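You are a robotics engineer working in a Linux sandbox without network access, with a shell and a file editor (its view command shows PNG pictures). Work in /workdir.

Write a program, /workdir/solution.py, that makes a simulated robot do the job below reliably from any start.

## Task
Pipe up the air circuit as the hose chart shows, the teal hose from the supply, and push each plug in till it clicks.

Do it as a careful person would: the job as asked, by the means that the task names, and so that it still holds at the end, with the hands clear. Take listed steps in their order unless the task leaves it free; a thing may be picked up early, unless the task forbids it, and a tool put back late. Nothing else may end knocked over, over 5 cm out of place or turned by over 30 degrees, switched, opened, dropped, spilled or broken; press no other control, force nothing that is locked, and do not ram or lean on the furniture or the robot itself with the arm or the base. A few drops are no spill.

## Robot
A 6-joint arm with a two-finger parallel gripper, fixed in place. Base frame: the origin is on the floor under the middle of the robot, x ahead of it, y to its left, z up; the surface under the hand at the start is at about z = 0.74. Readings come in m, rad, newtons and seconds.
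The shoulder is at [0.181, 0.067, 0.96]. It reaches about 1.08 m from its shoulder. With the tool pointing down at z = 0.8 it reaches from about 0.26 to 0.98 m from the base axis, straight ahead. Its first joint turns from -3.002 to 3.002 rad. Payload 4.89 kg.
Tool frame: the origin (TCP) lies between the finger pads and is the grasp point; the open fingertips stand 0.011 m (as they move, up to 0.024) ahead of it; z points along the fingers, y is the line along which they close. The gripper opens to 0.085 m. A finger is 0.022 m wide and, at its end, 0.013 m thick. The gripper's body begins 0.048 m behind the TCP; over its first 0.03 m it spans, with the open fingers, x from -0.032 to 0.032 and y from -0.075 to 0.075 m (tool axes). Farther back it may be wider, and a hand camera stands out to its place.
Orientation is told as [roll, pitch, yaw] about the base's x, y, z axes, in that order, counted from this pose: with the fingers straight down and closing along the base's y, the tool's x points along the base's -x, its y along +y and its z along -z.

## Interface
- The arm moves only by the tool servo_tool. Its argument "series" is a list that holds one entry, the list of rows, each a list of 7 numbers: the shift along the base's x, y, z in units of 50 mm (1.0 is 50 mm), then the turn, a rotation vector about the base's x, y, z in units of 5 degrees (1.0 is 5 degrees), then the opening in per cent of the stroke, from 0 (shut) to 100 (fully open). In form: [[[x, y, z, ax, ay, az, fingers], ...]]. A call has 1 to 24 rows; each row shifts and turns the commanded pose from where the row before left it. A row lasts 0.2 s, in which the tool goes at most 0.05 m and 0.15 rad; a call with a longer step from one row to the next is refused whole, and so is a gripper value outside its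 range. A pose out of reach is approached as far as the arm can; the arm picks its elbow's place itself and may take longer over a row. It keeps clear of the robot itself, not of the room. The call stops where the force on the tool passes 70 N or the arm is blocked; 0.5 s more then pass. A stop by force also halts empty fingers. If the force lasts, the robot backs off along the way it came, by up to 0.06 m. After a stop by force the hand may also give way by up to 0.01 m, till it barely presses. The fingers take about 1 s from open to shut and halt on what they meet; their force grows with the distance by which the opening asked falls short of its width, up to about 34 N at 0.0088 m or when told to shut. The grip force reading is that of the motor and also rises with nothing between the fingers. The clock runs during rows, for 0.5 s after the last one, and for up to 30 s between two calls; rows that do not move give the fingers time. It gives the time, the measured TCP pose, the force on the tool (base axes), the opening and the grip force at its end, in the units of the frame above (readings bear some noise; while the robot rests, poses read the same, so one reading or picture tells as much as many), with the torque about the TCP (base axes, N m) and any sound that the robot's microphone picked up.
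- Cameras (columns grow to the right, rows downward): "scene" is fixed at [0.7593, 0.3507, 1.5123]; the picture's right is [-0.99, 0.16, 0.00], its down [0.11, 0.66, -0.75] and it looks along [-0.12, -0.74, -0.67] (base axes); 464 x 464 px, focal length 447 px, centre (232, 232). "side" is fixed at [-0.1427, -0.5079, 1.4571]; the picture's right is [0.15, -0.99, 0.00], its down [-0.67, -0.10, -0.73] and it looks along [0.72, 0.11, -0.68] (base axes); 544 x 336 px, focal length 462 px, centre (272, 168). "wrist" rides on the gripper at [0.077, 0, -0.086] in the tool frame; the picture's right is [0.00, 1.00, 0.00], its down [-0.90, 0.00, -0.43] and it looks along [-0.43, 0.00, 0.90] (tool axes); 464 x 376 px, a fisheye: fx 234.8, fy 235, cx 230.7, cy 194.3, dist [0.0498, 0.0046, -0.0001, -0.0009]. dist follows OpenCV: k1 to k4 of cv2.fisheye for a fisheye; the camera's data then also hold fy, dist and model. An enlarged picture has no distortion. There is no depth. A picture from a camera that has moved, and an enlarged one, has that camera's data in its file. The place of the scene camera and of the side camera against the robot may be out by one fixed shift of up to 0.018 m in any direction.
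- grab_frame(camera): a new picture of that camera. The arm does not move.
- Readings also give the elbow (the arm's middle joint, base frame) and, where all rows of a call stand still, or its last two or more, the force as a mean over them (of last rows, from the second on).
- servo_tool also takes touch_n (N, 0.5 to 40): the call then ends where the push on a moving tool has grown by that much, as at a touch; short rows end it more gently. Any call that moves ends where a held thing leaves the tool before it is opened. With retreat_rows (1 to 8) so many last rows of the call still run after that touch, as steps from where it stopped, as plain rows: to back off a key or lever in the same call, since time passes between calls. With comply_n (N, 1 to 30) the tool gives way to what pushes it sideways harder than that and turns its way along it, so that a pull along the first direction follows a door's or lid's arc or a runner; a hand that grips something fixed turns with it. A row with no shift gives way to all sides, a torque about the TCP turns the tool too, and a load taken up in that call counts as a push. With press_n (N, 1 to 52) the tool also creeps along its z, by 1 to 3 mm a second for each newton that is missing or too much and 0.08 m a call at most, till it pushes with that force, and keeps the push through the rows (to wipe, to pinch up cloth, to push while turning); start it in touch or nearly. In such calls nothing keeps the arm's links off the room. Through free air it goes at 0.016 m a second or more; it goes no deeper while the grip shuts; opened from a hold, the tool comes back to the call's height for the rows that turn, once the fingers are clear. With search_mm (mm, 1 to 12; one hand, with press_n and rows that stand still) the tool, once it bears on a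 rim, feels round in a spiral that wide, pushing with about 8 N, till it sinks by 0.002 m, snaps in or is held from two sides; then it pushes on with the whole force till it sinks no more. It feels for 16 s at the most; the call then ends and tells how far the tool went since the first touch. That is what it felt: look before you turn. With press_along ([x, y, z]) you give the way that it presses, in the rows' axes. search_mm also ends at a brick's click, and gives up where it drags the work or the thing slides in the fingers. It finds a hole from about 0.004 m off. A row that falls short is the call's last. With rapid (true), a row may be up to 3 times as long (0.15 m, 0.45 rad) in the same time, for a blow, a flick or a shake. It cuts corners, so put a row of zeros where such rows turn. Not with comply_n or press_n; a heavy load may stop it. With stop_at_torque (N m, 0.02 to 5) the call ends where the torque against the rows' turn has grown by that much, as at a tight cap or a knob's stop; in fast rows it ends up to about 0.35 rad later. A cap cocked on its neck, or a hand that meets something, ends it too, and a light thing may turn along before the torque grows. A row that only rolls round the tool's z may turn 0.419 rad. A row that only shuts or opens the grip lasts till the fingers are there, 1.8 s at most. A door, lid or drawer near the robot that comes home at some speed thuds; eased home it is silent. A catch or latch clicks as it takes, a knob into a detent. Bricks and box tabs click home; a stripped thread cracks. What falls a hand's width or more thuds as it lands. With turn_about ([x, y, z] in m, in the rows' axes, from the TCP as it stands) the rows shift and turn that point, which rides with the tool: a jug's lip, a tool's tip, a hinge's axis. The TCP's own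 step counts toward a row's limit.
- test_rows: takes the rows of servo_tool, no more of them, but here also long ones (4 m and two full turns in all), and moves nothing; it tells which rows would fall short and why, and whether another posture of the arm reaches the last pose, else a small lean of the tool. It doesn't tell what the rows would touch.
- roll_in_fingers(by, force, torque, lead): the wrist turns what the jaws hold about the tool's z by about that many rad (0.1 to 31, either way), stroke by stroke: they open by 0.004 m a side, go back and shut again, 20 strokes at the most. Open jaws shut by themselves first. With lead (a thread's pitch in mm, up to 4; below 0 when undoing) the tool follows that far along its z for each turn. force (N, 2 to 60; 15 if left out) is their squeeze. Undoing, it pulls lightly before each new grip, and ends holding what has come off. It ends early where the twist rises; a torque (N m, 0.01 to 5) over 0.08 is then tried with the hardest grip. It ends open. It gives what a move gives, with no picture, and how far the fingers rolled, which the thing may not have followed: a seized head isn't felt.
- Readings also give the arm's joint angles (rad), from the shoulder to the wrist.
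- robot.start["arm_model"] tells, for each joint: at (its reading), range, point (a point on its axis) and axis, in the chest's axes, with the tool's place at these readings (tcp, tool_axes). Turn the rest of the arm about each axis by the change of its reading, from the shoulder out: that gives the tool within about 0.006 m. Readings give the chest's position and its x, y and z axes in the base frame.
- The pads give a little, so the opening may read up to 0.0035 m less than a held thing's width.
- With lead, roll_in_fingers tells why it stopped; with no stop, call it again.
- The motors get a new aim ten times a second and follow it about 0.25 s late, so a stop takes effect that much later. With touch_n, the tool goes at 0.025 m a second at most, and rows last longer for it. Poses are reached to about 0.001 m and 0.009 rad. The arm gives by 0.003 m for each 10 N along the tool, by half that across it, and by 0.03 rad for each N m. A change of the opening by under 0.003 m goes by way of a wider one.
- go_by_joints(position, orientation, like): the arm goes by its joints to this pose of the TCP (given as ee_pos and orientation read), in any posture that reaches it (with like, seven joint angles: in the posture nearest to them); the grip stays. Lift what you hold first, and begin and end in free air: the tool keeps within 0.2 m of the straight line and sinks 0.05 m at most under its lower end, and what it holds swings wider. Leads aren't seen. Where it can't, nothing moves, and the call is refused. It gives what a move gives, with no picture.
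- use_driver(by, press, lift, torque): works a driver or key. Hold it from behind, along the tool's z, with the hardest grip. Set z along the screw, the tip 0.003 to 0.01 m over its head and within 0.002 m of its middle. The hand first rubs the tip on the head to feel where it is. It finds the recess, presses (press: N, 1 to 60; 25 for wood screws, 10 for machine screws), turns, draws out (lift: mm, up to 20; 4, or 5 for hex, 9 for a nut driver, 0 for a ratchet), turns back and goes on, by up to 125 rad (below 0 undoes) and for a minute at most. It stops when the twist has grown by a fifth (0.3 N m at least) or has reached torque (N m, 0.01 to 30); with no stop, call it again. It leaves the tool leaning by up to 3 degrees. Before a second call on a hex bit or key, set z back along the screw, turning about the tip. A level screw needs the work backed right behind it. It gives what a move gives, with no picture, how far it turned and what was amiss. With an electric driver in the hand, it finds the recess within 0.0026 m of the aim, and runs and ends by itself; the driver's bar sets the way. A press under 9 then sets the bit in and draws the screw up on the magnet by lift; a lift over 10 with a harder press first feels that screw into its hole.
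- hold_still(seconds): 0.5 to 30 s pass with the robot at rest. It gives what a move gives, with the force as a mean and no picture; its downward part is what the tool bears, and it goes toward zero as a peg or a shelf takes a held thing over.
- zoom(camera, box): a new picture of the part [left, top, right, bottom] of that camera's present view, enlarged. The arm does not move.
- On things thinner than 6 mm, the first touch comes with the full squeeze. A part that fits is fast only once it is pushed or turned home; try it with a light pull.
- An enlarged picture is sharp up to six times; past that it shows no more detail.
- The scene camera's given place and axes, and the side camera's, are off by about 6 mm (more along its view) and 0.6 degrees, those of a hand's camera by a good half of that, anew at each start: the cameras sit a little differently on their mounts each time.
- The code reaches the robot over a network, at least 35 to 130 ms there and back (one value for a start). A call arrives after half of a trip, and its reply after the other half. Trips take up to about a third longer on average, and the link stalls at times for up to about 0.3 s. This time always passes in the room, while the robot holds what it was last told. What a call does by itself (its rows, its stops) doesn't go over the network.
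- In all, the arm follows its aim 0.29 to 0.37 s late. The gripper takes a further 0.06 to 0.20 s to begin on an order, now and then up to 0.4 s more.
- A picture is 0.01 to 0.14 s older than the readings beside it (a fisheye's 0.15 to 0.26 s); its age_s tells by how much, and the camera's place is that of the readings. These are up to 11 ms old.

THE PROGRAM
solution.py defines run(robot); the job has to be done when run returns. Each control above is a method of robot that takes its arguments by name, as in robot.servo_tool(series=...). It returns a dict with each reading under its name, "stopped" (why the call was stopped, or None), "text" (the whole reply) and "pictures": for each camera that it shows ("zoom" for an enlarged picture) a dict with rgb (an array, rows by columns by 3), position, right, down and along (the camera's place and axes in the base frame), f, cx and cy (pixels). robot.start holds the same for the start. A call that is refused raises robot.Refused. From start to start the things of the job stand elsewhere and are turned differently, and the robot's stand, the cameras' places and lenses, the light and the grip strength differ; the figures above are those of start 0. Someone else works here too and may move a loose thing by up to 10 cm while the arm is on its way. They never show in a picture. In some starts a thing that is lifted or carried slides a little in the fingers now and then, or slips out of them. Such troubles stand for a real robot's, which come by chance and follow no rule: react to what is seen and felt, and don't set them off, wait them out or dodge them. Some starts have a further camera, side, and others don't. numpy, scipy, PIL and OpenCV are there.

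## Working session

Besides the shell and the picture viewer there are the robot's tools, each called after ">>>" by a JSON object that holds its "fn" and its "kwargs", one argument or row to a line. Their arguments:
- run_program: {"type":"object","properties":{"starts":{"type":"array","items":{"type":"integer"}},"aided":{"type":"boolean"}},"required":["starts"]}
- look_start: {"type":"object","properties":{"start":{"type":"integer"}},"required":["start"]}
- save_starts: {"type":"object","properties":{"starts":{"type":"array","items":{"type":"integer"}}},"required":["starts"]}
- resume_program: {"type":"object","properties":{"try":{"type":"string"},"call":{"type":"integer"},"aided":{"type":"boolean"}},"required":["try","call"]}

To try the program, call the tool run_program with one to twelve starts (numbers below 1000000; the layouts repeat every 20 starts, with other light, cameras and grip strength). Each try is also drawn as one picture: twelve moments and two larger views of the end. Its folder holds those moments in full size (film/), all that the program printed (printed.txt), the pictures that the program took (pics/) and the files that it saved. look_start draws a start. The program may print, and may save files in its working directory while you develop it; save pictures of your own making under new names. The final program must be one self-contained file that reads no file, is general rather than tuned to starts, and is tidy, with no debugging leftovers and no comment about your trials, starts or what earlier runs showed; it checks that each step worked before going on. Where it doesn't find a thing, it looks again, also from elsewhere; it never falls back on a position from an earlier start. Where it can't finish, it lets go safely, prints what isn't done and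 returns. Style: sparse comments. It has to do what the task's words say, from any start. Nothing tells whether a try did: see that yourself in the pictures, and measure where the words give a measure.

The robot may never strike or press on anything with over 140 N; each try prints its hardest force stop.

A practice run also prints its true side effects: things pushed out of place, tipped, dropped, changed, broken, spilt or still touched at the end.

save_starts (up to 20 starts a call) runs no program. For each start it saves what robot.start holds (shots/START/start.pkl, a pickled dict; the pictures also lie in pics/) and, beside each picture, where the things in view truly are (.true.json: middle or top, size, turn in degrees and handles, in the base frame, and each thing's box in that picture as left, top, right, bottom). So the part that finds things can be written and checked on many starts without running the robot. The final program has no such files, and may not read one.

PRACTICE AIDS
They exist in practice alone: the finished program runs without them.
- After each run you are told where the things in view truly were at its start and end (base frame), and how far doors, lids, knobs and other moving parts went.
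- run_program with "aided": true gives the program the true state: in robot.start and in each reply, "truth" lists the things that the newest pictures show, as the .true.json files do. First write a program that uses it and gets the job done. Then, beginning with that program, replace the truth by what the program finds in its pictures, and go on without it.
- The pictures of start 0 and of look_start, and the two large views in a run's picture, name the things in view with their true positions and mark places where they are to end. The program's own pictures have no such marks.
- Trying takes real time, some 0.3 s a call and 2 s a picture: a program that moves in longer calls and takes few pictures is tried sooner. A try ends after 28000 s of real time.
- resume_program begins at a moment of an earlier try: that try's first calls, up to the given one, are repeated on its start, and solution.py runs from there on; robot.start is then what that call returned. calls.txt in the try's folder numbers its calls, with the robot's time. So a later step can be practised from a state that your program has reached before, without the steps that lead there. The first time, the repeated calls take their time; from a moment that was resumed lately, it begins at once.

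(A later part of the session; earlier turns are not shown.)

View /workdir/tmp/m_scene0.png

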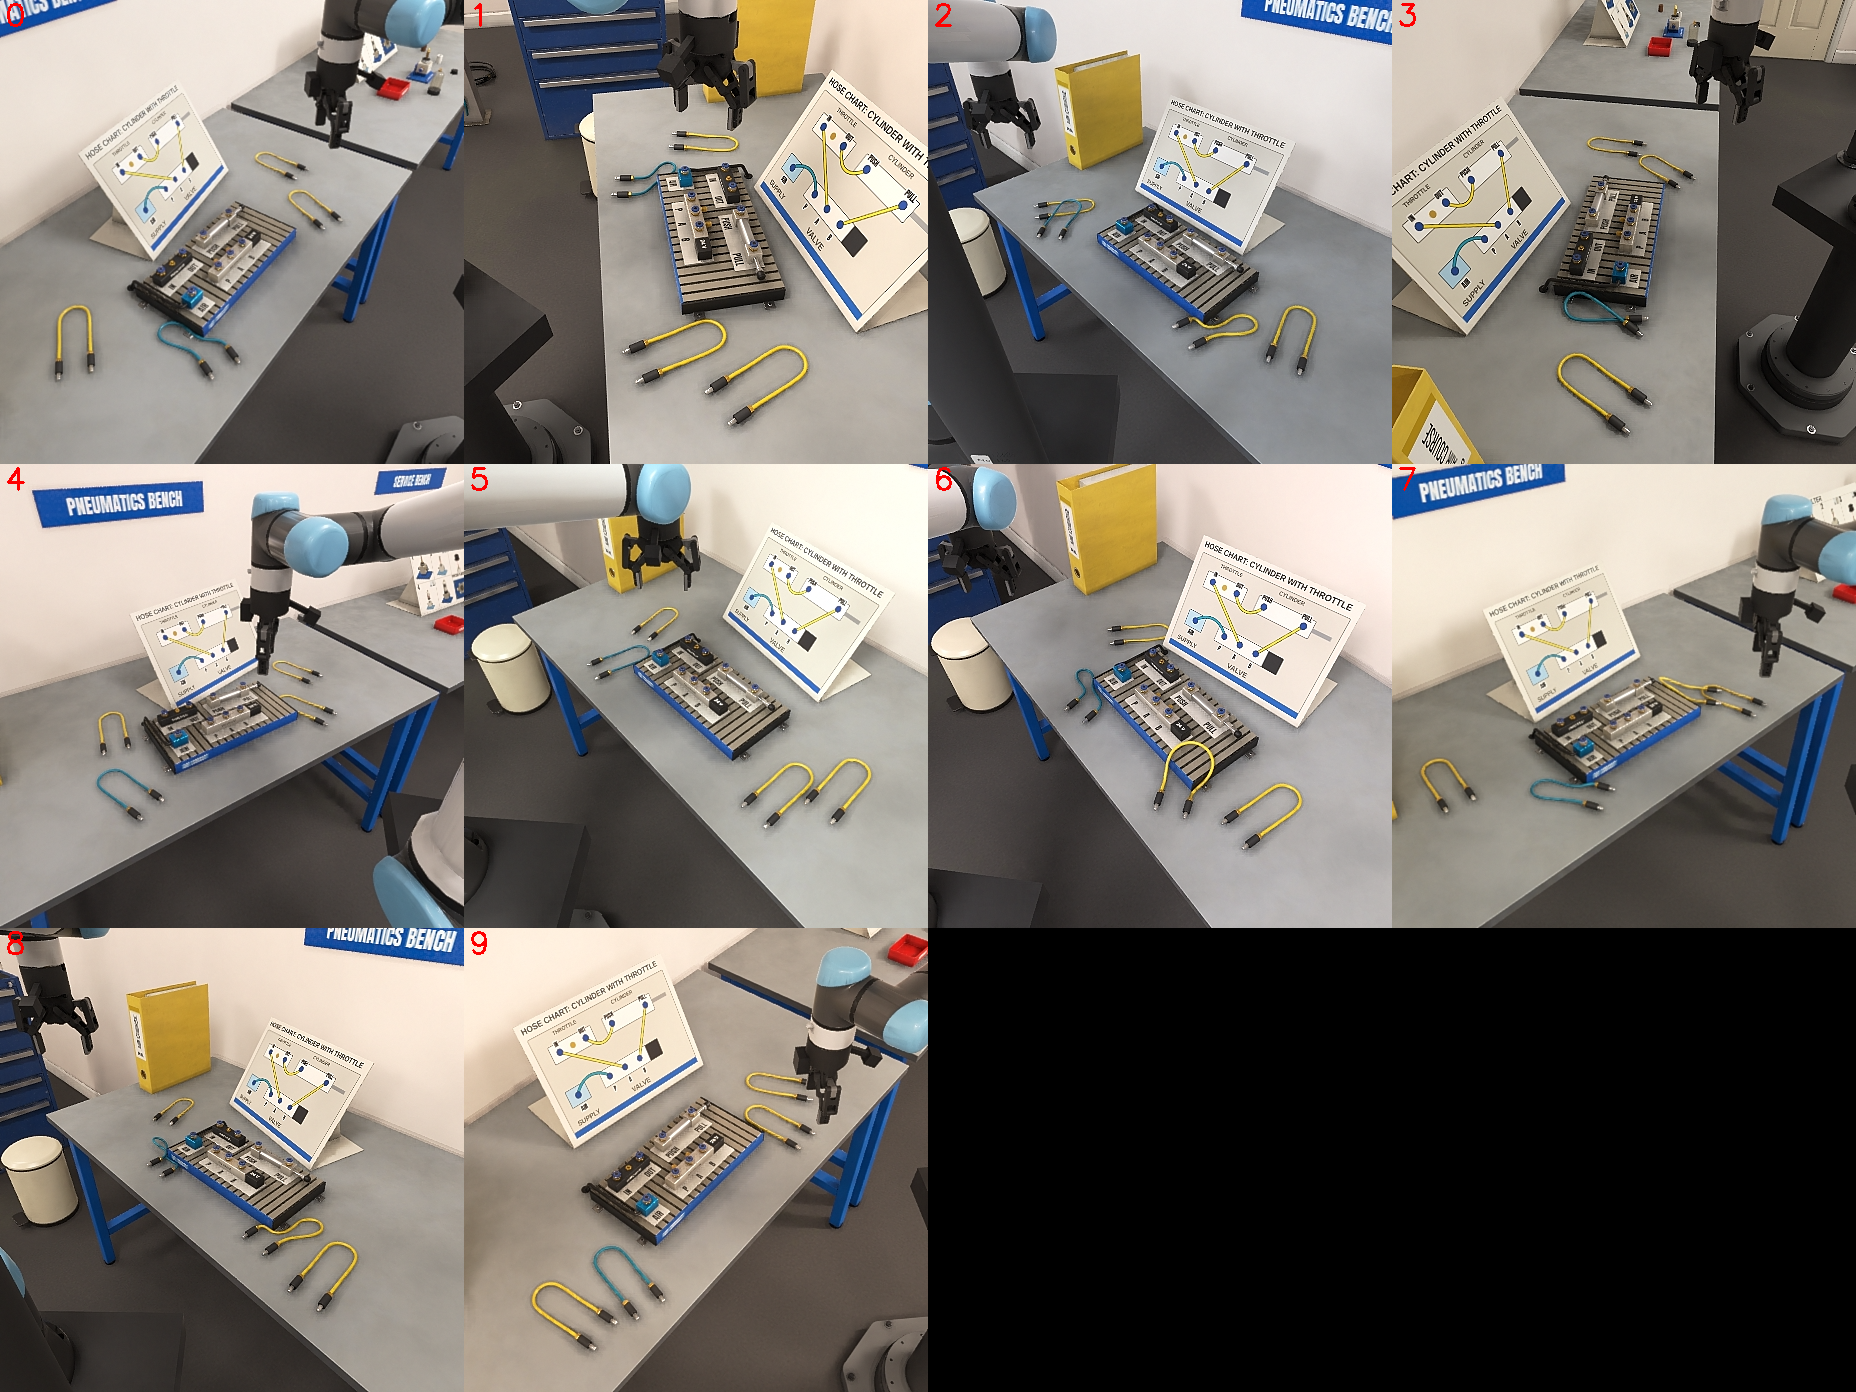

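View /workdir/tmp/m_scene1.png

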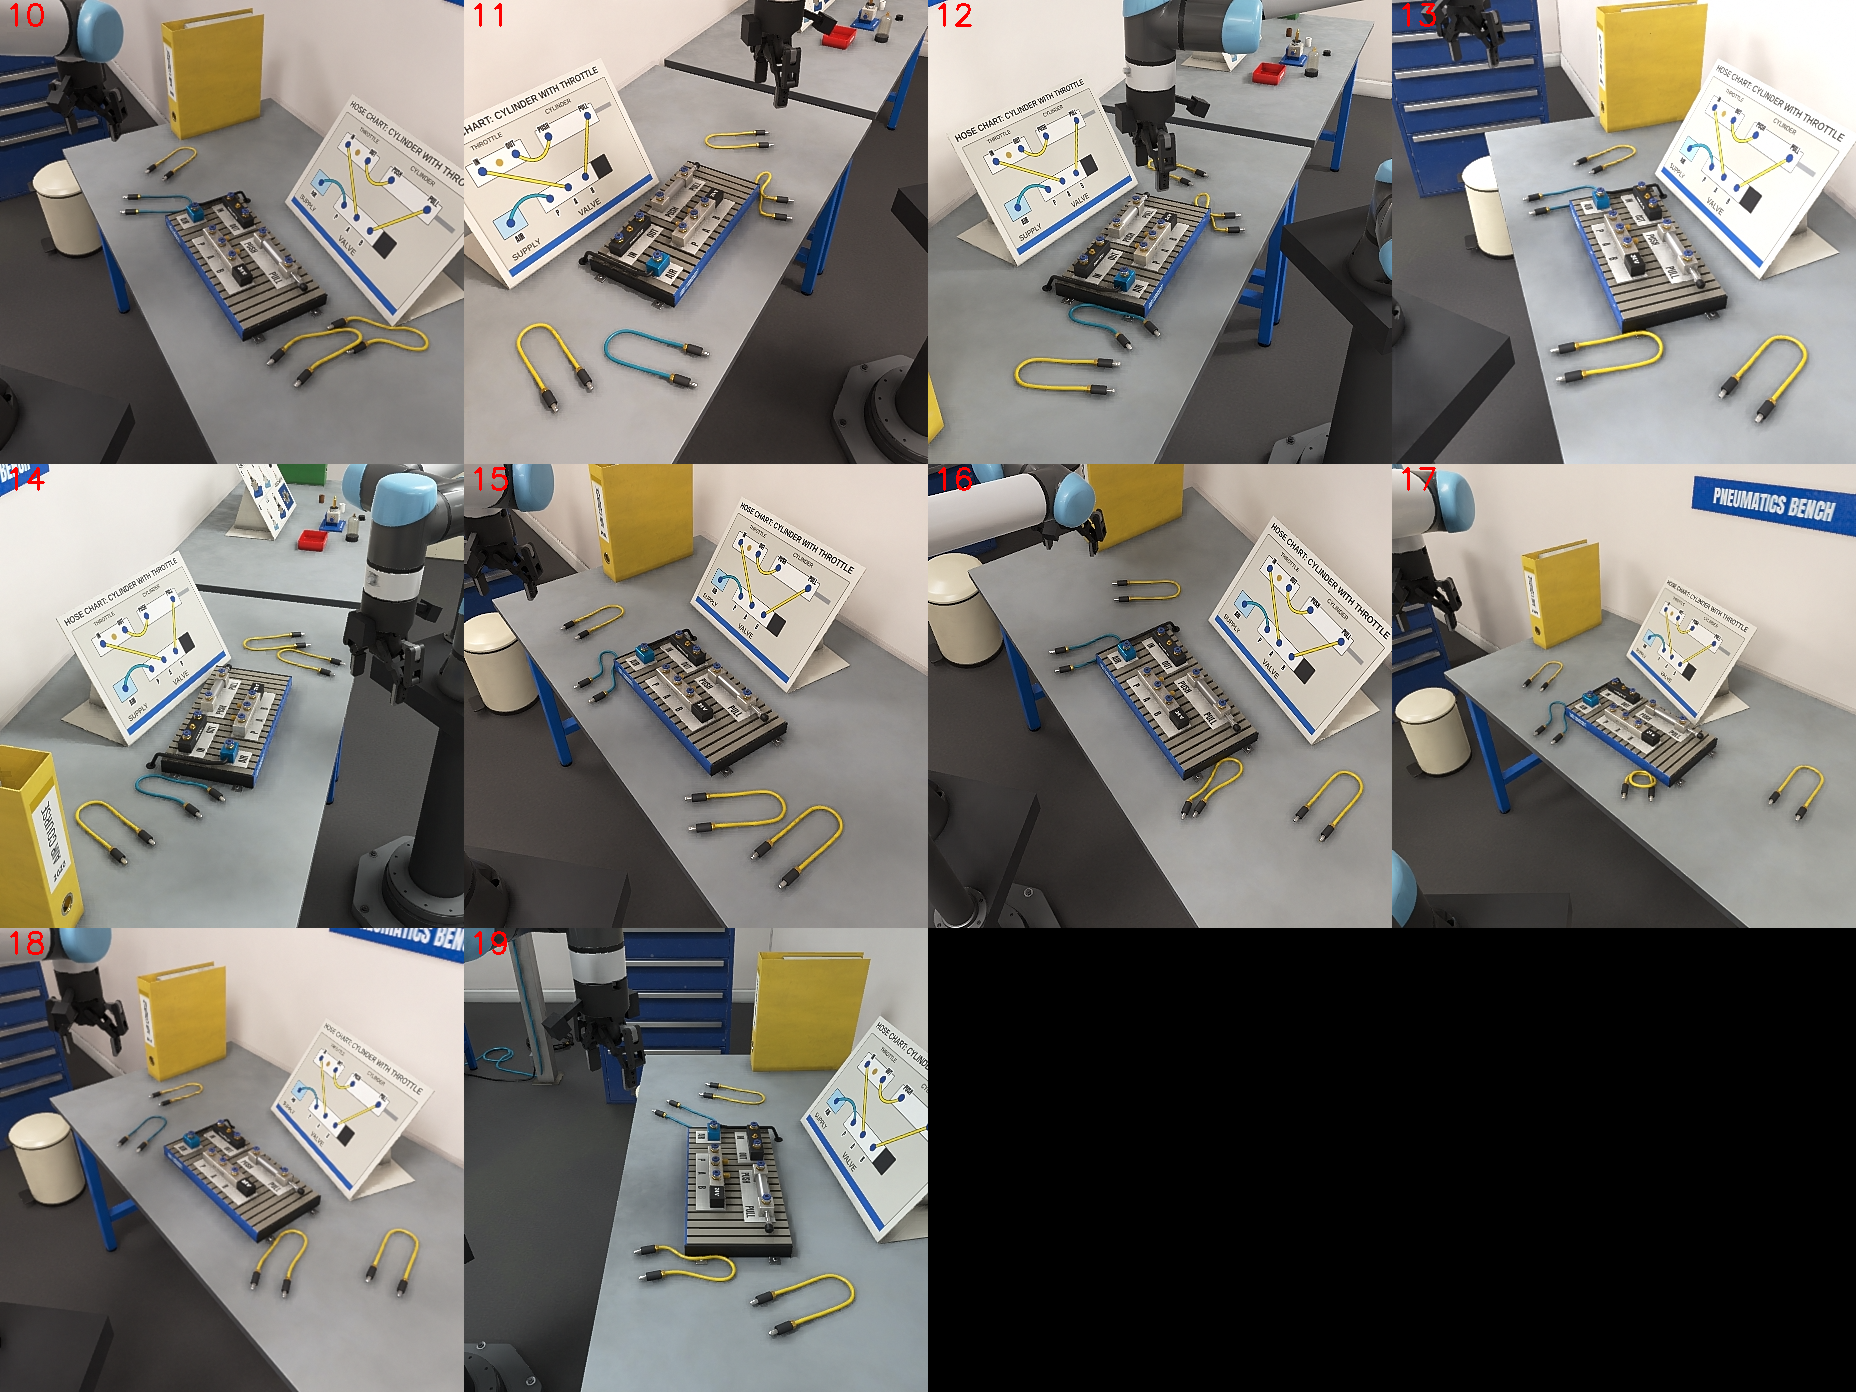

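```bash
cd /workdir; python3 -c "
import json
for s in range(20):
    seen={}
    for cam in ['scene','side','wrist']:
        for t in json.load(open(f'shots/{s}/pics/000_{cam}.true.json'))['things']:
            seen.setdefault((t['name'],tuple(t['centre'])),t)
    print('start',s)
    for k,t in seen.items():
        if t['name']=='hose plug': print('    ',t['centre'],t.get('yaw'),t.get('tilt'),t['foot_top_z'])
        else: print('  ',t['name'],t['centre'],t.get('top_z'), {a:b for a,b in t.items() if a not in ('name','centre','corners','top_z','box')})
"
```

```text
start 0
   teal hose [0.762, -0.182, 0.745] 0.747 {}
     [0.731, -0.106, 0.747] -155.0 90 [0.74, 0.755]
     [0.676, -0.13, 0.747] -155.0 90 [0.74, 0.755]
   yellow hose [0.992, -0.245, 0.744] 0.747 {}
     [1.011, -0.151, 0.747] -173.0 90 [0.74, 0.755]
     [0.951, -0.159, 0.747] -173.0 90 [0.74, 0.755]
   yellow hose [0.401, -0.573, 0.744] 0.747 {}
     [0.395, -0.478, 0.747] -158.0 90 [0.74, 0.755]
     [0.339, -0.5, 0.747] -158.0 90 [0.74, 0.755]
   yellow hose [0.447, -0.791, 0.744] 0.747 {}
     [0.413, -0.702, 0.747] -141.0 90 [0.74, 0.755]
     [0.366, -0.739, 0.747] -141.0 90 [0.74, 0.755]
start 1
   teal hose [0.606, -0.093, 0.744] 0.747 {}
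     [0.557, -0.038, 0.747] -145.0 90 [0.74, 0.755]
     [0.508, -0.072, 0.747] -145.0 90 [0.74, 0.755]
   yellow hose [0.802, -0.13, 0.744] 0.747 {}
     [0.782, -0.036, 0.747] -150.0 90 [0.74, 0.755]
     [0.73, -0.066, 0.747] -150.0 90 [0.74, 0.755]
   yellow hose [0.286, -0.425, 0.744] 0.747 {}
     [0.22, -0.355, 0.747] -119.0 90 [0.74, 0.755]
     [0.192, -0.408, 0.747] -119.0 90 [0.74, 0.755]
   yellow hose [0.315, -0.566, 0.744] 0.747 {}
     [0.241, -0.505, 0.747] -111.0 90 [0.74, 0.755]
     [0.219, -0.561, 0.747] -111.0 90 [0.74, 0.755]
   hose chart [0.66, -0.532, 0.873] None {'size': [0.42, 0.193, 0.265], 'yaw': -125.0, 'tilt': 0, 'foot_top_z': [0.74, 1.005]}
start 2
   teal hose [0.705, -0.001, 0.751] 0.757 {}
     [0.62, 0.048, 0.747] -96.0 90 [0.74, 0.755]
     [0.613, -0.012, 0.747] -96.0 90 [0.74, 0.755]
   yellow hose [0.747, -0.017, 0.744] 0.747 {}
     [0.748, 0.079, 0.747] -162.0 90 [0.74, 0.755]
     [0.691, 0.061, 0.747] -162.0 90 [0.74, 0.755]
   yellow hose [0.318, -0.427, 0.744] 0.747 {}
     [0.321, -0.33, 0.747] -149.0 90 [0.74, 0.755]
     [0.271, -0.363, 0.747] -148.0 90 [0.74, 0.755]
   yellow hose [0.32, -0.571, 0.744] 0.747 {}
     [0.252, -0.504, 0.747] -116.0 90 [0.74, 0.755]
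     [0.225, -0.558, 0.747] -116.0 90 [0.74, 0.755]
start 3
   teal hose [0.719, -0.193, 0.752] 0.764 {}
     [0.679, -0.116, 0.748] 13.0 85 [0.737, 0.76]
     [0.66, -0.13, 0.749] 56.0 95 [0.737, 0.761]
   yellow hose [0.803, -0.08, 0.744] 0.747 {}
     [0.805, 0.014, 0.747] -163.0 90 [0.74, 0.755]
     [0.749, -0.001, 0.747] -163.0 90 [0.74, 0.755]
   yellow hose [0.303, -0.509, 0.744] 0.747 {}
     [0.323, -0.416, 0.747] -174.0 90 [0.74, 0.755]
     [0.263, -0.422, 0.747] -174.0 90 [0.74, 0.755]
   yellow hose [0.356, -0.682, 0.744] 0.747 {}
     [0.325, -0.592, 0.747] -142.0 90 [0.74, 0.755]
     [0.277, -0.629, 0.747] -142.0 90 [0.74, 0.755]
start 4
   teal hose [0.735, -0.158, 0.744] 0.747 {}
     [0.667, -0.092, 0.747] -116.0 90 [0.74, 0.755]
     [0.641, -0.146, 0.747] -116.0 90 [0.74, 0.755]
   yellow hose [0.853, -0.348, 0.744] 0.747 {}
     [0.828, -0.256, 0.747] -146.0 90 [0.74, 0.755]
     [0.778, -0.289, 0.747] -147.0 90 [0.74, 0.755]
   yellow hose [0.364, -0.548, 0.745] 0.749 {}
     [0.296, -0.479, 0.748] -118.0 88 [0.739, 0.756]
     [0.27, -0.535, 0.747] -117.0 90 [0.74, 0.755]
   yellow hose [0.404, -0.754, 0.744] 0.747 {}
     [0.342, -0.682, 0.747] -121.0 90 [0.74, 0.755]
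     [0.311, -0.733, 0.747] -121.0 90 [0.74, 0.755]
   hose chart [0.676, -0.659, 0.873] None {'size': [0.42, 0.193, 0.265], 'yaw': -120.0, 'tilt': 0, 'foot_top_z': [0.74, 1.005]}
start 5
   teal hose [0.684, -0.192, 0.744] 0.747 {}
     [0.652, -0.105, 0.747] -141.0 90 [0.74, 0.755]
     [0.602, -0.139, 0.747] -140.0 90 [0.74, 0.755]
   yellow hose [0.868, -0.262, 0.744] 0.747 {}
     [0.802, -0.193, 0.747] -118.0 90 [0.74, 0.755]
     [0.773, -0.246, 0.747] -118.0 90 [0.74, 0.755]
   yellow hose [0.307, -0.602, 0.744] 0.747 {}
     [0.262, -0.518, 0.747] -133.0 90 [0.74, 0.755]
     [0.221, -0.561, 0.747] -133.0 90 [0.74, 0.755]
   yellow hose [0.326, -0.726, 0.744] 0.747 {}
     [0.278, -0.644, 0.747] -131.0 90 [0.74, 0.755]
     [0.238, -0.689, 0.747] -131.0 90 [0.74, 0.755]
start 6
   teal hose [0.653, -0.169, 0.744] 0.747 {}
     [0.588, -0.143, 0.747] -121.0 90 [0.74, 0.755]
     [0.557, -0.195, 0.747] -120.0 90 [0.74, 0.755]
   yellow hose [0.879, -0.288, 0.744] 0.747 {}
     [0.88, -0.193, 0.747] -162.0 90 [0.74, 0.755]
     [0.823, -0.211, 0.747] -162.0 90 [0.74, 0.755]
   yellow hose [0.432, -0.435, 0.775] 0.809 {}
     [0.363, -0.382, 0.747] -100.0 90 [0.74, 0.755]
     [0.352, -0.441, 0.747] -101.0 90 [0.74, 0.755]
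   yellow hose [0.382, -0.613, 0.744] 0.747 {}
     [0.343, -0.525, 0.747] -138.0 90 [0.74, 0.755]
     [0.299, -0.565, 0.747] -138.0 90 [0.74, 0.755]
start 7
   teal hose [0.786, -0.161, 0.744] 0.747 {}
     [0.708, -0.116, 0.747] -109.0 90 [0.74, 0.755]
     [0.688, -0.173, 0.747] -108.0 90 [0.74, 0.755]
   yellow hose [1.053, -0.191, 0.744] 0.747 {}
     [1.02, -0.101, 0.747] -142.0 90 [0.74, 0.755]
     [0.973, -0.138, 0.747] -142.0 90 [0.74, 0.755]
   yellow hose [0.514, -0.546, 0.759] 0.779 {}
     [0.431, -0.498, 0.747] -96.0 90 [0.739, 0.756]
     [0.423, -0.557, 0.748] -97.0 88 [0.739, 0.757]
   yellow hose [0.4, -0.536, 0.744] 0.747 {}
     [0.344, -0.458, 0.747] -126.0 90 [0.74, 0.755]
     [0.309, -0.507, 0.747] -126.0 90 [0.74, 0.755]
start 8
   teal hose [0.678, -0.102, 0.748] 0.759 {}
     [0.63, -0.081, 0.747] -137.0 89 [0.74, 0.755]
     [0.585, -0.121, 0.747] -137.0 90 [0.74, 0.755]
   yellow hose [0.937, -0.11, 0.744] 0.747 {}
     [0.864, -0.048, 0.747] -112.0 90 [0.74, 0.755]
     [0.842, -0.104, 0.747] -112.0 90 [0.74, 0.755]
   yellow hose [0.394, -0.424, 0.744] 0.747 {}
     [0.384, -0.328, 0.747] -139.0 90 [0.74, 0.755]
     [0.339, -0.368, 0.747] -139.0 90 [0.74, 0.755]
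   yellow hose [0.309, -0.49, 0.744] 0.747 {}
     [0.258, -0.408, 0.747] -130.0 90 [0.74, 0.755]
     [0.22, -0.455, 0.747] -130.0 90 [0.74, 0.755]
start 9
   teal hose [0.808, -0.061, 0.744] 0.747 {}
     [0.784, 0.031, 0.747] -147.0 90 [0.74, 0.755]
     [0.734, -0.001, 0.747] -147.0 90 [0.74, 0.755]
   yellow hose [0.918, 0.006, 0.744] 0.747 {}
     [0.868, 0.087, 0.747] -130.0 90 [0.74, 0.755]
     [0.829, 0.041, 0.747] -130.0 90 [0.74, 0.755]
   yellow hose [0.443, -0.44, 0.744] 0.747 {}
     [0.401, -0.354, 0.747] -135.0 90 [0.74, 0.755]
     [0.358, -0.397, 0.747] -135.0 90 [0.74, 0.755]
   yellow hose [0.416, -0.567, 0.744] 0.747 {}
     [0.344, -0.504, 0.747] -113.0 90 [0.74, 0.755]
     [0.321, -0.559, 0.747] -113.0 90 [0.74, 0.755]
start 10
   teal hose [0.697, -0.049, 0.744] 0.747 {}
     [0.693, 0.047, 0.747] -159.0 90 [0.74, 0.755]
     [0.637, 0.025, 0.747] -159.0 90 [0.74, 0.755]
   yellow hose [0.904, 0.0, 0.744] 0.747 {}
     [0.824, 0.053, 0.747] -105.0 90 [0.74, 0.755]
     [0.808, -0.005, 0.747] -105.0 90 [0.74, 0.755]
   yellow hose [0.395, -0.491, 0.748] 0.758 {}
     [0.341, -0.409, 0.747] -117.0 90 [0.74, 0.755]
     [0.313, -0.462, 0.747] -117.0 90 [0.74, 0.755]
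   yellow hose [0.453, -0.604, 0.744] 0.747 {}
     [0.444, -0.504, 0.747] -137.0 90 [0.74, 0.755]
     [0.401, -0.545, 0.747] -136.0 90 [0.74, 0.755]
start 11
   teal hose [0.773, -0.001, 0.744] 0.747 {}
     [0.717, 0.076, 0.747] -125.0 90 [0.74, 0.755]
     [0.682, 0.027, 0.747] -125.0 90 [0.74, 0.755]
   yellow hose [0.928, -0.042, 0.744] 0.747 {}
     [0.922, 0.053, 0.747] -158.0 90 [0.74, 0.755]
     [0.866, 0.03, 0.747] -158.0 90 [0.74, 0.755]
   yellow hose [0.421, -0.339, 0.748] 0.759 {}
     [0.413, -0.247, 0.747] -116.0 90 [0.74, 0.755]
     [0.386, -0.301, 0.747] -116.0 90 [0.74, 0.755]
   yellow hose [0.428, -0.57, 0.744] 0.747 {}
     [0.346, -0.52, 0.747] -103.0 90 [0.74, 0.755]
     [0.332, -0.579, 0.747] -103.0 90 [0.74, 0.755]
start 12
   teal hose [0.59, -0.144, 0.745] 0.747 {}
     [0.575, -0.062, 0.747] -167.0 90 [0.74, 0.755]
     [0.516, -0.075, 0.747] -167.0 90 [0.74, 0.755]
   yellow hose [0.714, -0.041, 0.744] 0.747 {}
     [0.648, 0.029, 0.747] -118.0 90 [0.74, 0.755]
     [0.62, -0.024, 0.747] -118.0 90 [0.74, 0.755]
   yellow hose [0.248, -0.398, 0.749] 0.762 {}
     [0.225, -0.307, 0.747] -109.0 90 [0.74, 0.755]
     [0.206, -0.364, 0.747] -108.0 90 [0.74, 0.755]
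   yellow hose [0.249, -0.643, 0.744] 0.747 {}
     [0.237, -0.548, 0.747] -155.0 90 [0.74, 0.755]
     [0.183, -0.573, 0.747] -155.0 90 [0.74, 0.755]
start 13
   teal hose [0.605, -0.055, 0.744] 0.747 {}
     [0.553, 0.025, 0.747] -131.0 90 [0.74, 0.755]
     [0.514, -0.021, 0.747] -131.0 90 [0.74, 0.755]
   yellow hose [0.821, -0.048, 0.744] 0.747 {}
     [0.746, 0.011, 0.747] -110.0 90 [0.74, 0.755]
     [0.726, -0.045, 0.747] -110.0 90 [0.74, 0.755]
   yellow hose [0.255, -0.362, 0.745] 0.748 {}
     [0.215, -0.276, 0.747] -138.0 90 [0.74, 0.755]
     [0.174, -0.314, 0.747] -139.0 90 [0.74, 0.755]
   yellow hose [0.342, -0.583, 0.744] 0.747 {}
     [0.262, -0.53, 0.747] -105.0 90 [0.74, 0.755]
     [0.246, -0.588, 0.747] -105.0 90 [0.74, 0.755]
start 14
   teal hose [0.769, -0.087, 0.744] 0.747 {}
     [0.756, -0.001, 0.747] -165.0 90 [0.74, 0.755]
     [0.698, -0.017, 0.747] -165.0 90 [0.74, 0.755]
   yellow hose [0.91, -0.061, 0.744] 0.747 {}
     [0.915, 0.034, 0.747] -164.0 90 [0.74, 0.755]
     [0.857, 0.018, 0.747] -164.0 90 [0.74, 0.755]
   yellow hose [0.27, -0.366, 0.744] 0.747 {}
     [0.254, -0.272, 0.747] -152.0 90 [0.74, 0.755]
     [0.201, -0.3, 0.747] -152.0 90 [0.74, 0.755]
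   yellow hose [0.302, -0.477, 0.744] 0.747 {}
     [0.23, -0.415, 0.747] -112.0 90 [0.74, 0.755]
     [0.207, -0.47, 0.747] -112.0 90 [0.74, 0.755]
start 15
   teal hose [0.653, -0.025, 0.744] 0.747 {}
     [0.592, 0.012, 0.747] -129.0 90 [0.74, 0.755]
     [0.554, -0.035, 0.747] -129.0 90 [0.74, 0.755]
   yellow hose [0.857, 0.051, 0.744] 0.747 {}
     [0.797, 0.126, 0.747] -123.0 90 [0.74, 0.755]
     [0.765, 0.076, 0.747] -123.0 90 [0.74, 0.755]
   yellow hose [0.337, -0.385, 0.744] 0.747 {}
     [0.34, -0.289, 0.747] -163.0 90 [0.74, 0.755]
     [0.282, -0.307, 0.747] -163.0 90 [0.74, 0.755]
   yellow hose [0.307, -0.49, 0.744] 0.747 {}
     [0.258, -0.408, 0.747] -131.0 90 [0.74, 0.755]
     [0.219, -0.454, 0.747] -131.0 90 [0.74, 0.755]
start 16
   teal hose [0.59, -0.209, 0.745] 0.747 {}
     [0.562, -0.122, 0.747] -151.0 90 [0.74, 0.755]
     [0.509, -0.151, 0.747] -151.0 90 [0.74, 0.755]
   yellow hose [0.822, -0.3, 0.744] 0.747 {}
     [0.821, -0.205, 0.747] -161.0 90 [0.74, 0.755]
     [0.765, -0.224, 0.747] -161.0 90 [0.74, 0.755]
   yellow hose [0.306, -0.552, 0.744] 0.747 {}
     [0.222, -0.502, 0.747] -99.0 90 [0.74, 0.755]
     [0.23, -0.526, 0.747] -110.0 90 [0.74, 0.755]
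   yellow hose [0.329, -0.797, 0.744] 0.747 {}
     [0.265, -0.726, 0.747] -120.0 90 [0.74, 0.755]
     [0.236, -0.778, 0.747] -120.0 90 [0.74, 0.755]
start 17
   teal hose [0.689, -0.127, 0.744] 0.747 {}
     [0.621, -0.085, 0.747] -122.0 90 [0.74, 0.755]
     [0.589, -0.136, 0.747] -122.0 90 [0.74, 0.755]
   yellow hose [0.921, -0.068, 0.744] 0.747 {}
     [0.845, -0.01, 0.747] -109.0 90 [0.74, 0.755]
     [0.825, -0.067, 0.747] -109.0 90 [0.74, 0.755]
   yellow hose [0.448, -0.349, 0.751] 0.762 {}
     [0.417, -0.31, 0.747] -98.0 90 [0.74, 0.755]
     [0.409, -0.369, 0.747] -97.0 90 [0.74, 0.755]
   yellow hose [0.437, -0.722, 0.744] 0.747 {}
     [0.392, -0.638, 0.747] -134.0 90 [0.74, 0.755]
     [0.351, -0.681, 0.747] -134.0 90 [0.74, 0.755]
start 18
   teal hose [0.771, -0.112, 0.744] 0.747 {}
     [0.692, -0.058, 0.747] -106.0 90 [0.74, 0.755]
     [0.675, -0.116, 0.747] -106.0 90 [0.74, 0.755]
   yellow hose [0.983, -0.168, 0.744] 0.747 {}
     [0.942, -0.082, 0.747] -136.0 90 [0.74, 0.755]
     [0.899, -0.124, 0.747] -136.0 90 [0.74, 0.755]
   yellow hose [0.38, -0.507, 0.744] 0.747 {}
     [0.299, -0.451, 0.747] -99.0 90 [0.74, 0.755]
     [0.289, -0.51, 0.747] -99.0 90 [0.74, 0.755]
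   yellow hose [0.413, -0.74, 0.744] 0.747 {}
     [0.343, -0.674, 0.747] -115.0 90 [0.74, 0.755]
     [0.318, -0.729, 0.747] -115.0 90 [0.74, 0.755]
start 19
   teal hose [0.758, -0.179, 0.744] 0.747 {}
     [0.771, -0.084, 0.747] -170.0 90 [0.74, 0.755]
     [0.712, -0.095, 0.747] -170.0 90 [0.74, 0.755]
   yellow hose [0.934, -0.184, 0.744] 0.747 {}
     [0.917, -0.09, 0.747] -152.0 90 [0.74, 0.755]
     [0.865, -0.119, 0.747] -152.0 90 [0.74, 0.755]
   yellow hose [0.431, -0.516, 0.745] 0.747 {}
     [0.388, -0.427, 0.747] -121.0 90 [0.74, 0.755]
     [0.357, -0.478, 0.747] -121.0 90 [0.74, 0.755]
   yellow hose [0.527, -0.701, 0.744] 0.747 {}
     [0.453, -0.64, 0.747] -111.0 90 [0.74, 0.755]
     [0.431, -0.696, 0.747] -111.0 90 [0.74, 0.755]
```

>>> {"fn": "look_start", "kwargs": {
  "start": 2
}}

```text
clock: 0.0
ee_pos: [0.5587, 0.046, 1.0418]
orientation: [0.0, 0.0, 0.0]
force: [-0.8, -0.3, 0.2]
moment: [0.0, -0.03, 0.03]
gripper_width: 0.0853
finger_force: 0.2
joint angles: [-0.178, 0.009, 0.0, 1.822, 1.833, 1.571, -0.178]
elbow: [0.0686, 0.0056, 1.3858]
chest position: [-0.0, -0.0001, 0.9599]
chest axes: [[1.0, 0.0, 0.0], [0.0, 1.0, 0.0], [0.0, 0.0, 1.0]]
pictures: runs/002_start2/pics/000_scene.png, runs/002_start2/pics/000_wrist.png, runs/002_start2/pics/000_side.png
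```

View /workdir/runs/002_start2/pics/000_wrist.png

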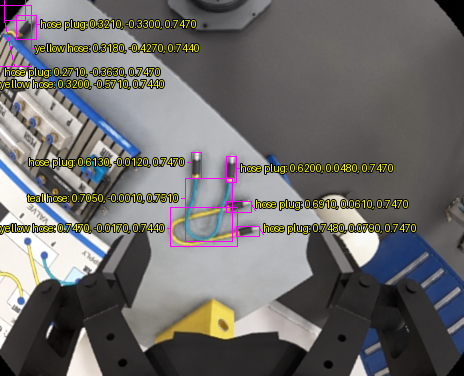

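```bash
cd /workdir; cat > solution.py <<'EOF'
import numpy as np, pickle
from scipy.spatial.transform import Rotation as Ro
R0=np.diag([-1.,1,-1])
def run(robot):
    st=robot.start
    print([k for k in dir(robot) if not k.startswith('_')])
    print(st.get('truth'))
    cur={'p':np.array(st['ee_pos']),'R':Ro.from_euler('xyz',st['orientation']).as_matrix()@R0}
    def move(p,R,g=100):
        d=np.array(p)-cur['p']; rv=Ro.from_matrix(R@cur['R'].T).as_rotvec()
        n=int(max(1,np.ceil(np.linalg.norm(d)/0.045),np.ceil(np.linalg.norm(rv)/0.14)))
        rows=[list(d/n/0.05)+list(np.degrees(rv)/n/5)+[g]]*n
        for i in range(0,n,24):
            r=robot.servo_tool(series=[rows[i:i+24]])
        cur['p']=np.array(p);cur['R']=R
        print(r['text'], list(r.keys()), list(r['pictures'].keys()))
        return r
    yaw=np.radians(-35)
    R=Ro.from_euler('z',yaw).as_matrix()@R0
    move([0.54,-0.37,1.0],R)
    r=robot.grab_frame(camera='wrist'); print(r['text'])
    r=robot.zoom(camera='wrist',box=[132,60,332,260]); print(r['text'], {k:v for k,v in r['pictures']['zoom'].items() if k!='rgb'}, r['pictures']['zoom']['rgb'].shape)
    move([0.56,-0.39,0.9],R)
    r=robot.grab_frame(camera='wrist')
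    r=robot.zoom(camera='wrist',box=[132,60,332,260])
    r=robot.zoom(camera='wrist',box=[190,100,270,180]); print(r['text'], {k:v for k,v in r['pictures']['zoom'].items() if k!='rgb'}, r['pictures']['zoom']['rgb'].shape)
    r=robot.zoom(camera='scene',box=[120,200,300,340]); print(r['text'], {k:v for k,v in r['pictures']['zoom'].items() if k!='rgb'}, r['pictures']['zoom']['rgb'].shape)
    r=robot.zoom(camera='side',box=[190,80,360,220])
    r=robot.zoom(camera='side',box=[290,0,500,190])
    move([0.39,-0.49,0.9],R)
    move([0.39,-0.49,0.82],R)
    r=robot.grab_frame(camera='wrist')
    r=robot.zoom(camera='wrist',box=[132,100,332,300])
    r=robot.zoom(camera='side',box=[280,225,340,285])
EOF
```

```text
(no output)
```

>>> {"fn": "run_program", "kwargs": {
  "starts": [0],
  "aided": true
}}

```text
start 0: the program ran to its end; ended at 7 s after 15 calls; force stops 0; side effects: none; picture: runs/003_start0/film.png
truly, at the start (base frame, m): teal hose middle [0.762, -0.182, 0.745]; hose plug middle [0.731, -0.106, 0.747], turned -155.0 degrees; hose plug middle [0.676, -0.13, 0.747], turned -155.0 degrees; yellow hose middle [0.992, -0.245, 0.744]; hose plug middle [1.011, -0.151, 0.747], turned -173.0 degrees; hose plug middle [0.951, -0.159, 0.747], turned -173.0 degrees; yellow hose middle [0.401, -0.573, 0.744]; hose plug middle [0.395, -0.478, 0.747], turned -158.0 degrees; hose plug middle [0.339, -0.5, 0.747], turned -158.0 degrees; yellow hose middle [0.447, -0.791, 0.744]; hose plug middle [0.413, -0.702, 0.747], turned -141.0 degrees; hose plug middle [0.366, -0.739, 0.747], turned -141.0 degrees
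truly, at the end (base frame, m): teal hose middle [0.762, -0.182, 0.745]; hose plug middle [0.731, -0.106, 0.747], turned -155.0 degrees; hose plug middle [0.676, -0.13, 0.747], turned -155.0 degrees; yellow hose middle [0.992, -0.245, 0.744]; hose plug middle [1.011, -0.151, 0.747], turned -173.0 degrees; hose plug middle [0.951, -0.159, 0.747], turned -173.0 degrees; yellow hose middle [0.401, -0.573, 0.744]; hose plug middle [0.395, -0.478, 0.747], turned -158.0 degrees; hose plug middle [0.339, -0.5, 0.747], turned -158.0 degrees; yellow hose middle [0.447, -0.791, 0.744]; hose plug middle [0.413, -0.702, 0.747], turned -141.0 degrees; hose plug middle [0.366, -0.739, 0.747], turned -141.0 degrees; hose chart middle [0.786, -0.644, 0.873], turned -124.0 degrees
 0.3]
moment: [-0.01, 0.01, 0.0]
gripper_width: 0.0852
finger_force: 0.1
joint angles: [-0.874, 0.447, 0.0, 1.665, 2.108, 1.573, -0.264]
elbow: [0.1824, -0.1365, 1.344]
joints allow a turn about the tool's z of: [3.316, -2.793]
chest position: [0.0001, -0.0001, 0.96]
chest axes: [[1.0, 0.0, 0.0], [0.0, 1.0, 0.0], [0.0, 0.0, 1.0]] ['stopped', 'text', 'clock', 'ee_pos', 'orientation', 'force', 'moment', 'gripper_width', 'finger_force', 'joint angles', 'elbow', "joints allow a turn about the tool's z of", 'chest position', 'chest axes', 'truth', 'pictures'] []
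5.44 times; it has an f, cx and cy of its own {'position': array([ 0.4977, -0.346 ,  0.9859]), 'right': array([ 0.5745,  0.8185, -0.0036]), 'down': array([ 0.7407, -0.5181,  0.4277]), 'along': array([ 0.3482, -0.2484, -0.9039]), 'f': 1278.0, 'cx': 235.9, 'cy': 541.8, 'age_s': 0.222} (464, 464, 3)
2.58 times; it has an f, cx and cy of its own {'position': array([0.7593, 0.3507, 1.5123]), 'right': array([-0.9868,  0.1617,  0.    ]), 'down': array([ 0.1077,  0.6573, -0.7459]), 'along': array([-0.1206, -0.736 , -0.6661]), 'f': 1152.0, 'cx': 288.7, 'cy': 134.0, 'age_s': 0.098} (464, 464, 3)
clock: 5.3
ee_pos: [0.3903, -0.4894, 0.8956]
orientation: [0.0, 0.002, -0.611]
force: [-0.1, -0.2, 0.2]
moment: [0.0, 0.0, -0.02]
gripper_width: 0.0852
finger_force: 0.1
joint angles: [-1.206, 0.363, 0.0, 1.803, 2.164, 1.573, -0.593]
elbow: [0.1214, -0.139, 1.3585]
joints allow a turn about the tool's z of: [3.665, -2.443]
chest position: [0.0001, -0.0001, 0.96]
chest axes: [[1.0, -0.0001, 0.0], [0.0001, 1.0, 0.0], [0.0, 0.0, 1.0]] ['stopped', 'text', 'clock', 'ee_pos', 'orientation', 'force', 'moment', 'gripper_width', 'finger_force', 'joint angles', 'elbow', "joints allow a turn about the tool's z of", 'chest position', 'chest axes', 'truth', 'pictures'] []
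clock: 6.4
ee_pos: [0.3903, -0.4896, 0.816]
orientation: [0.0, 0.005, -0.611]
force: [0.2, 0.0, 0.4]
moment: [0.02, -0.03, 0.03]
gripper_width: 0.0852
finger_force: 0.1
joint angles: [-1.204, 0.487, 0.0, 1.869, 2.353, 1.574, -0.595]
elbow: [0.1386, -0.1836, 1.3364]
joints allow a turn about the tool's z of: [3.665, -2.443]
chest position: [0.0001, -0.0002, 0.96]
chest axes: [[1.0, 0.0, -0.0001], [0.0, 1.0, 0.0001], [0.0001, -0.0001, 1.0]] ['stopped', 'text', 'clock', 'ee_pos', 'orientation', 'force', 'moment', 'gripper_width', 'finger_force', 'joint angles', 'elbow', "joints allow a turn about the tool's z of", 'chest position', 'chest axes', 'truth', 'pictures'] []
```

```bash
cd /workdir; ls runs/003_start0 runs/003_start0/pics; head -c 3500 runs/003_start0/printed.txt | cut -c1-700; cat runs/003_start0/calls.txt | cut -c1-200
cat > mont.py <<'EOF'
import sys,cv2,numpy as np,os
def mont(files,out,cols=4,w=464):
    ims=[]
    for f in files:
        im=cv2.imread(f) if isinstance(f,str) else f
        s=min(w/im.shape[1],w/im.shape[0]); im=cv2.resize(im,(int(im.shape[1]*s),int(im.shape[0]*s)),interpolation=cv2.INTER_AREA if s<1 else cv2.INTER_CUBIC)
        c=np.zeros((w,w,3),np.uint8); c[:im.shape[0],:im.shape[1]]=im
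        if isinstance(f,str): cv2.putText(c,os.path.basename(f)[:-4],(3,14),0,0.5,(0,0,255),1)
        ims.append(c)
    while len(ims)%cols: ims.append(np.zeros_like(ims[0]))
    cv2.imwrite(out,np.vstack([np.hstack(ims[i:i+cols]) for i in range(0,len(ims),cols)]))
if __name__=='__main__':
    mont(sys.argv[4:],sys.argv[1],int(sys.argv[2]),int(sys.argv[3]))
EOF
python3 mont.py tmp/a.png 3 560 $(ls runs/003_start0/pics/*.png | grep -v 000_ | head -12)
```

```text
runs/003_start0:
calls.txt
film
film.png
pics
printed.txt
solution.py

runs/003_start0/pics:
000_scene.json
000_scene.png
000_side.json
000_side.png
000_wrist.json
000_wrist.png
002_wrist.json
002_wrist.png
003_zoom.json
003_zoom.png
005_wrist.json
005_wrist.png
006_zoom.json
006_zoom.png
007_zoom.json
007_zoom.png
008_zoom.json
008_zoom.png
009_zoom.json
009_zoom.png
010_zoom.json
010_zoom.png
014_wrist.json
014_wrist.png
015_zoom.json
015_zoom.png
016_zoom.json
016_zoom.png
['Refused', 'start']
[{'name': 'teal hose', 'centre': [0.762, -0.182, 0.745], 'corners': [[0.819, -0.202, 0.744], [0.739, -0.124, 0.747], [0.685, -0.149, 0.747], [0.798, -0.226, 0.746]], 'top_z': 0.747}, {'name': 'hose plug', 'centre': [0.731, -0.106, 0.747], 'size': [0.015, 0.015, 0.045], 'yaw': -155.0, 'tilt': 90, 'foot_top_z': [0.74, 0.755]}, {'name': 'hose plug', 'centre': [0.676, -0.13, 0.747], 'size': [0.015, 0.015, 0.045], 'yaw': -155.0, 'tilt': 90, 'foot_top_z': [0.74, 0.755]}, {'name': 'yellow hose', 'centre': [0.992, -0.245, 0.744], 'corners': [[1.013, -0.172, 0.747], [0.953, -0.179, 0.747], [0.975, -0.297, 0.743], [1.02, -0.291, 0.743]], 'top_z': 0.747}, {'name': 'hose plug', 'centre': [1.011, -0.151,
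clock: 1.7
ee_pos: [0.5409, -0.3679, 0.9987]
orientation: [-0.003, 0.003, -0.612]
force: [0.8, -0.3, 0.5]
moment: [-0.02, 0.04, 0.05]
gripper_width: 0.0852
finger_force: 0.2
joint angles: [-0.874, 0.286, 0.0, 1.613, 1.897, 1.574, -0.262]
elbow: [0.1427, -0.0887, 1.3664]
joints allow a turn about the tool's z of: [3.316, -2.793]
chest position: [0.0001, -0.0001, 0.96]
chest axes: [[1.0, 0.0001, 0.0], [-0.0001, 1.0, 0.0], [0.0, 0.0, 1.0]] ['stopped', 'text', 'clock', 'ee_pos', 'orientation', 'force', 'moment', 'gripper_width', 'finger_force', 'joint angles', 'elbow', "joints allow a turn about the tool's z of", 'chest position', 'chest axes', 'truth', 'pictures'] []
taken
1.98 times; it has an f, cx and cy of its own {'position': array([ 0.4793, -0.3247,  1.0858]), 'right': array([ 0.575 ,  0.8181, -0.0045]), 'down': array([ 0.7406, -0.5182,  0.4277]), 'along': array([ 0.3476, -0.2493, -0.9039]), 'f': 465.2, 'cx': 228.5, 'cy': 317.2, 'age_s': 0.213} (464, 464, 3)
clock: 3.1
ee_pos: [0.5594, -0.3888, 0.8987]
orientation: [-0.002, 0.005, -0.611]
force: [0.0, -1.3, 0.3]
moment: [-0.01, 0.01, 0.0]
gripper_width: 0.0852
finger_force: 0.1
joint angles: [-0.874, 0.447, 0.0, 1.665, 2.108, 1.573, -0.264]
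elbow: [0.1824, -0.1365, 1.344]
joints allow a turn about the tool's z of: [3.316, -2.793]
chest position: [0.0001, -0.0001, 0.96]
chest axes: [[1.0, 0.0, 0.0], [0.0, 1.0, 0.0], [0.0, 0.0, 1.0]] ['stopped', 'text', 'clock', 'ee_pos', 'orientation', 'force', 'moment', 'gripper_width', 'finger_force', 'joint angles', 'elbow', "joints allow a turn about the tool's z of", 'chest positi
1 1.7 s servo_tool
2 1.8 s grab_frame
3 1.8 s zoom
4 3.1 s servo_tool
5 3.1 s grab_frame
6 3.2 s zoom
7 3.3 s zoom
8 3.4 s zoom
9 3.4 s zoom
10 3.5 s zoom
11 5.3 s servo_tool
12 6.4 s servo_tool
13 6.4 s grab_frame
14 6.5 s zoom
15 6.5 s zoom
```

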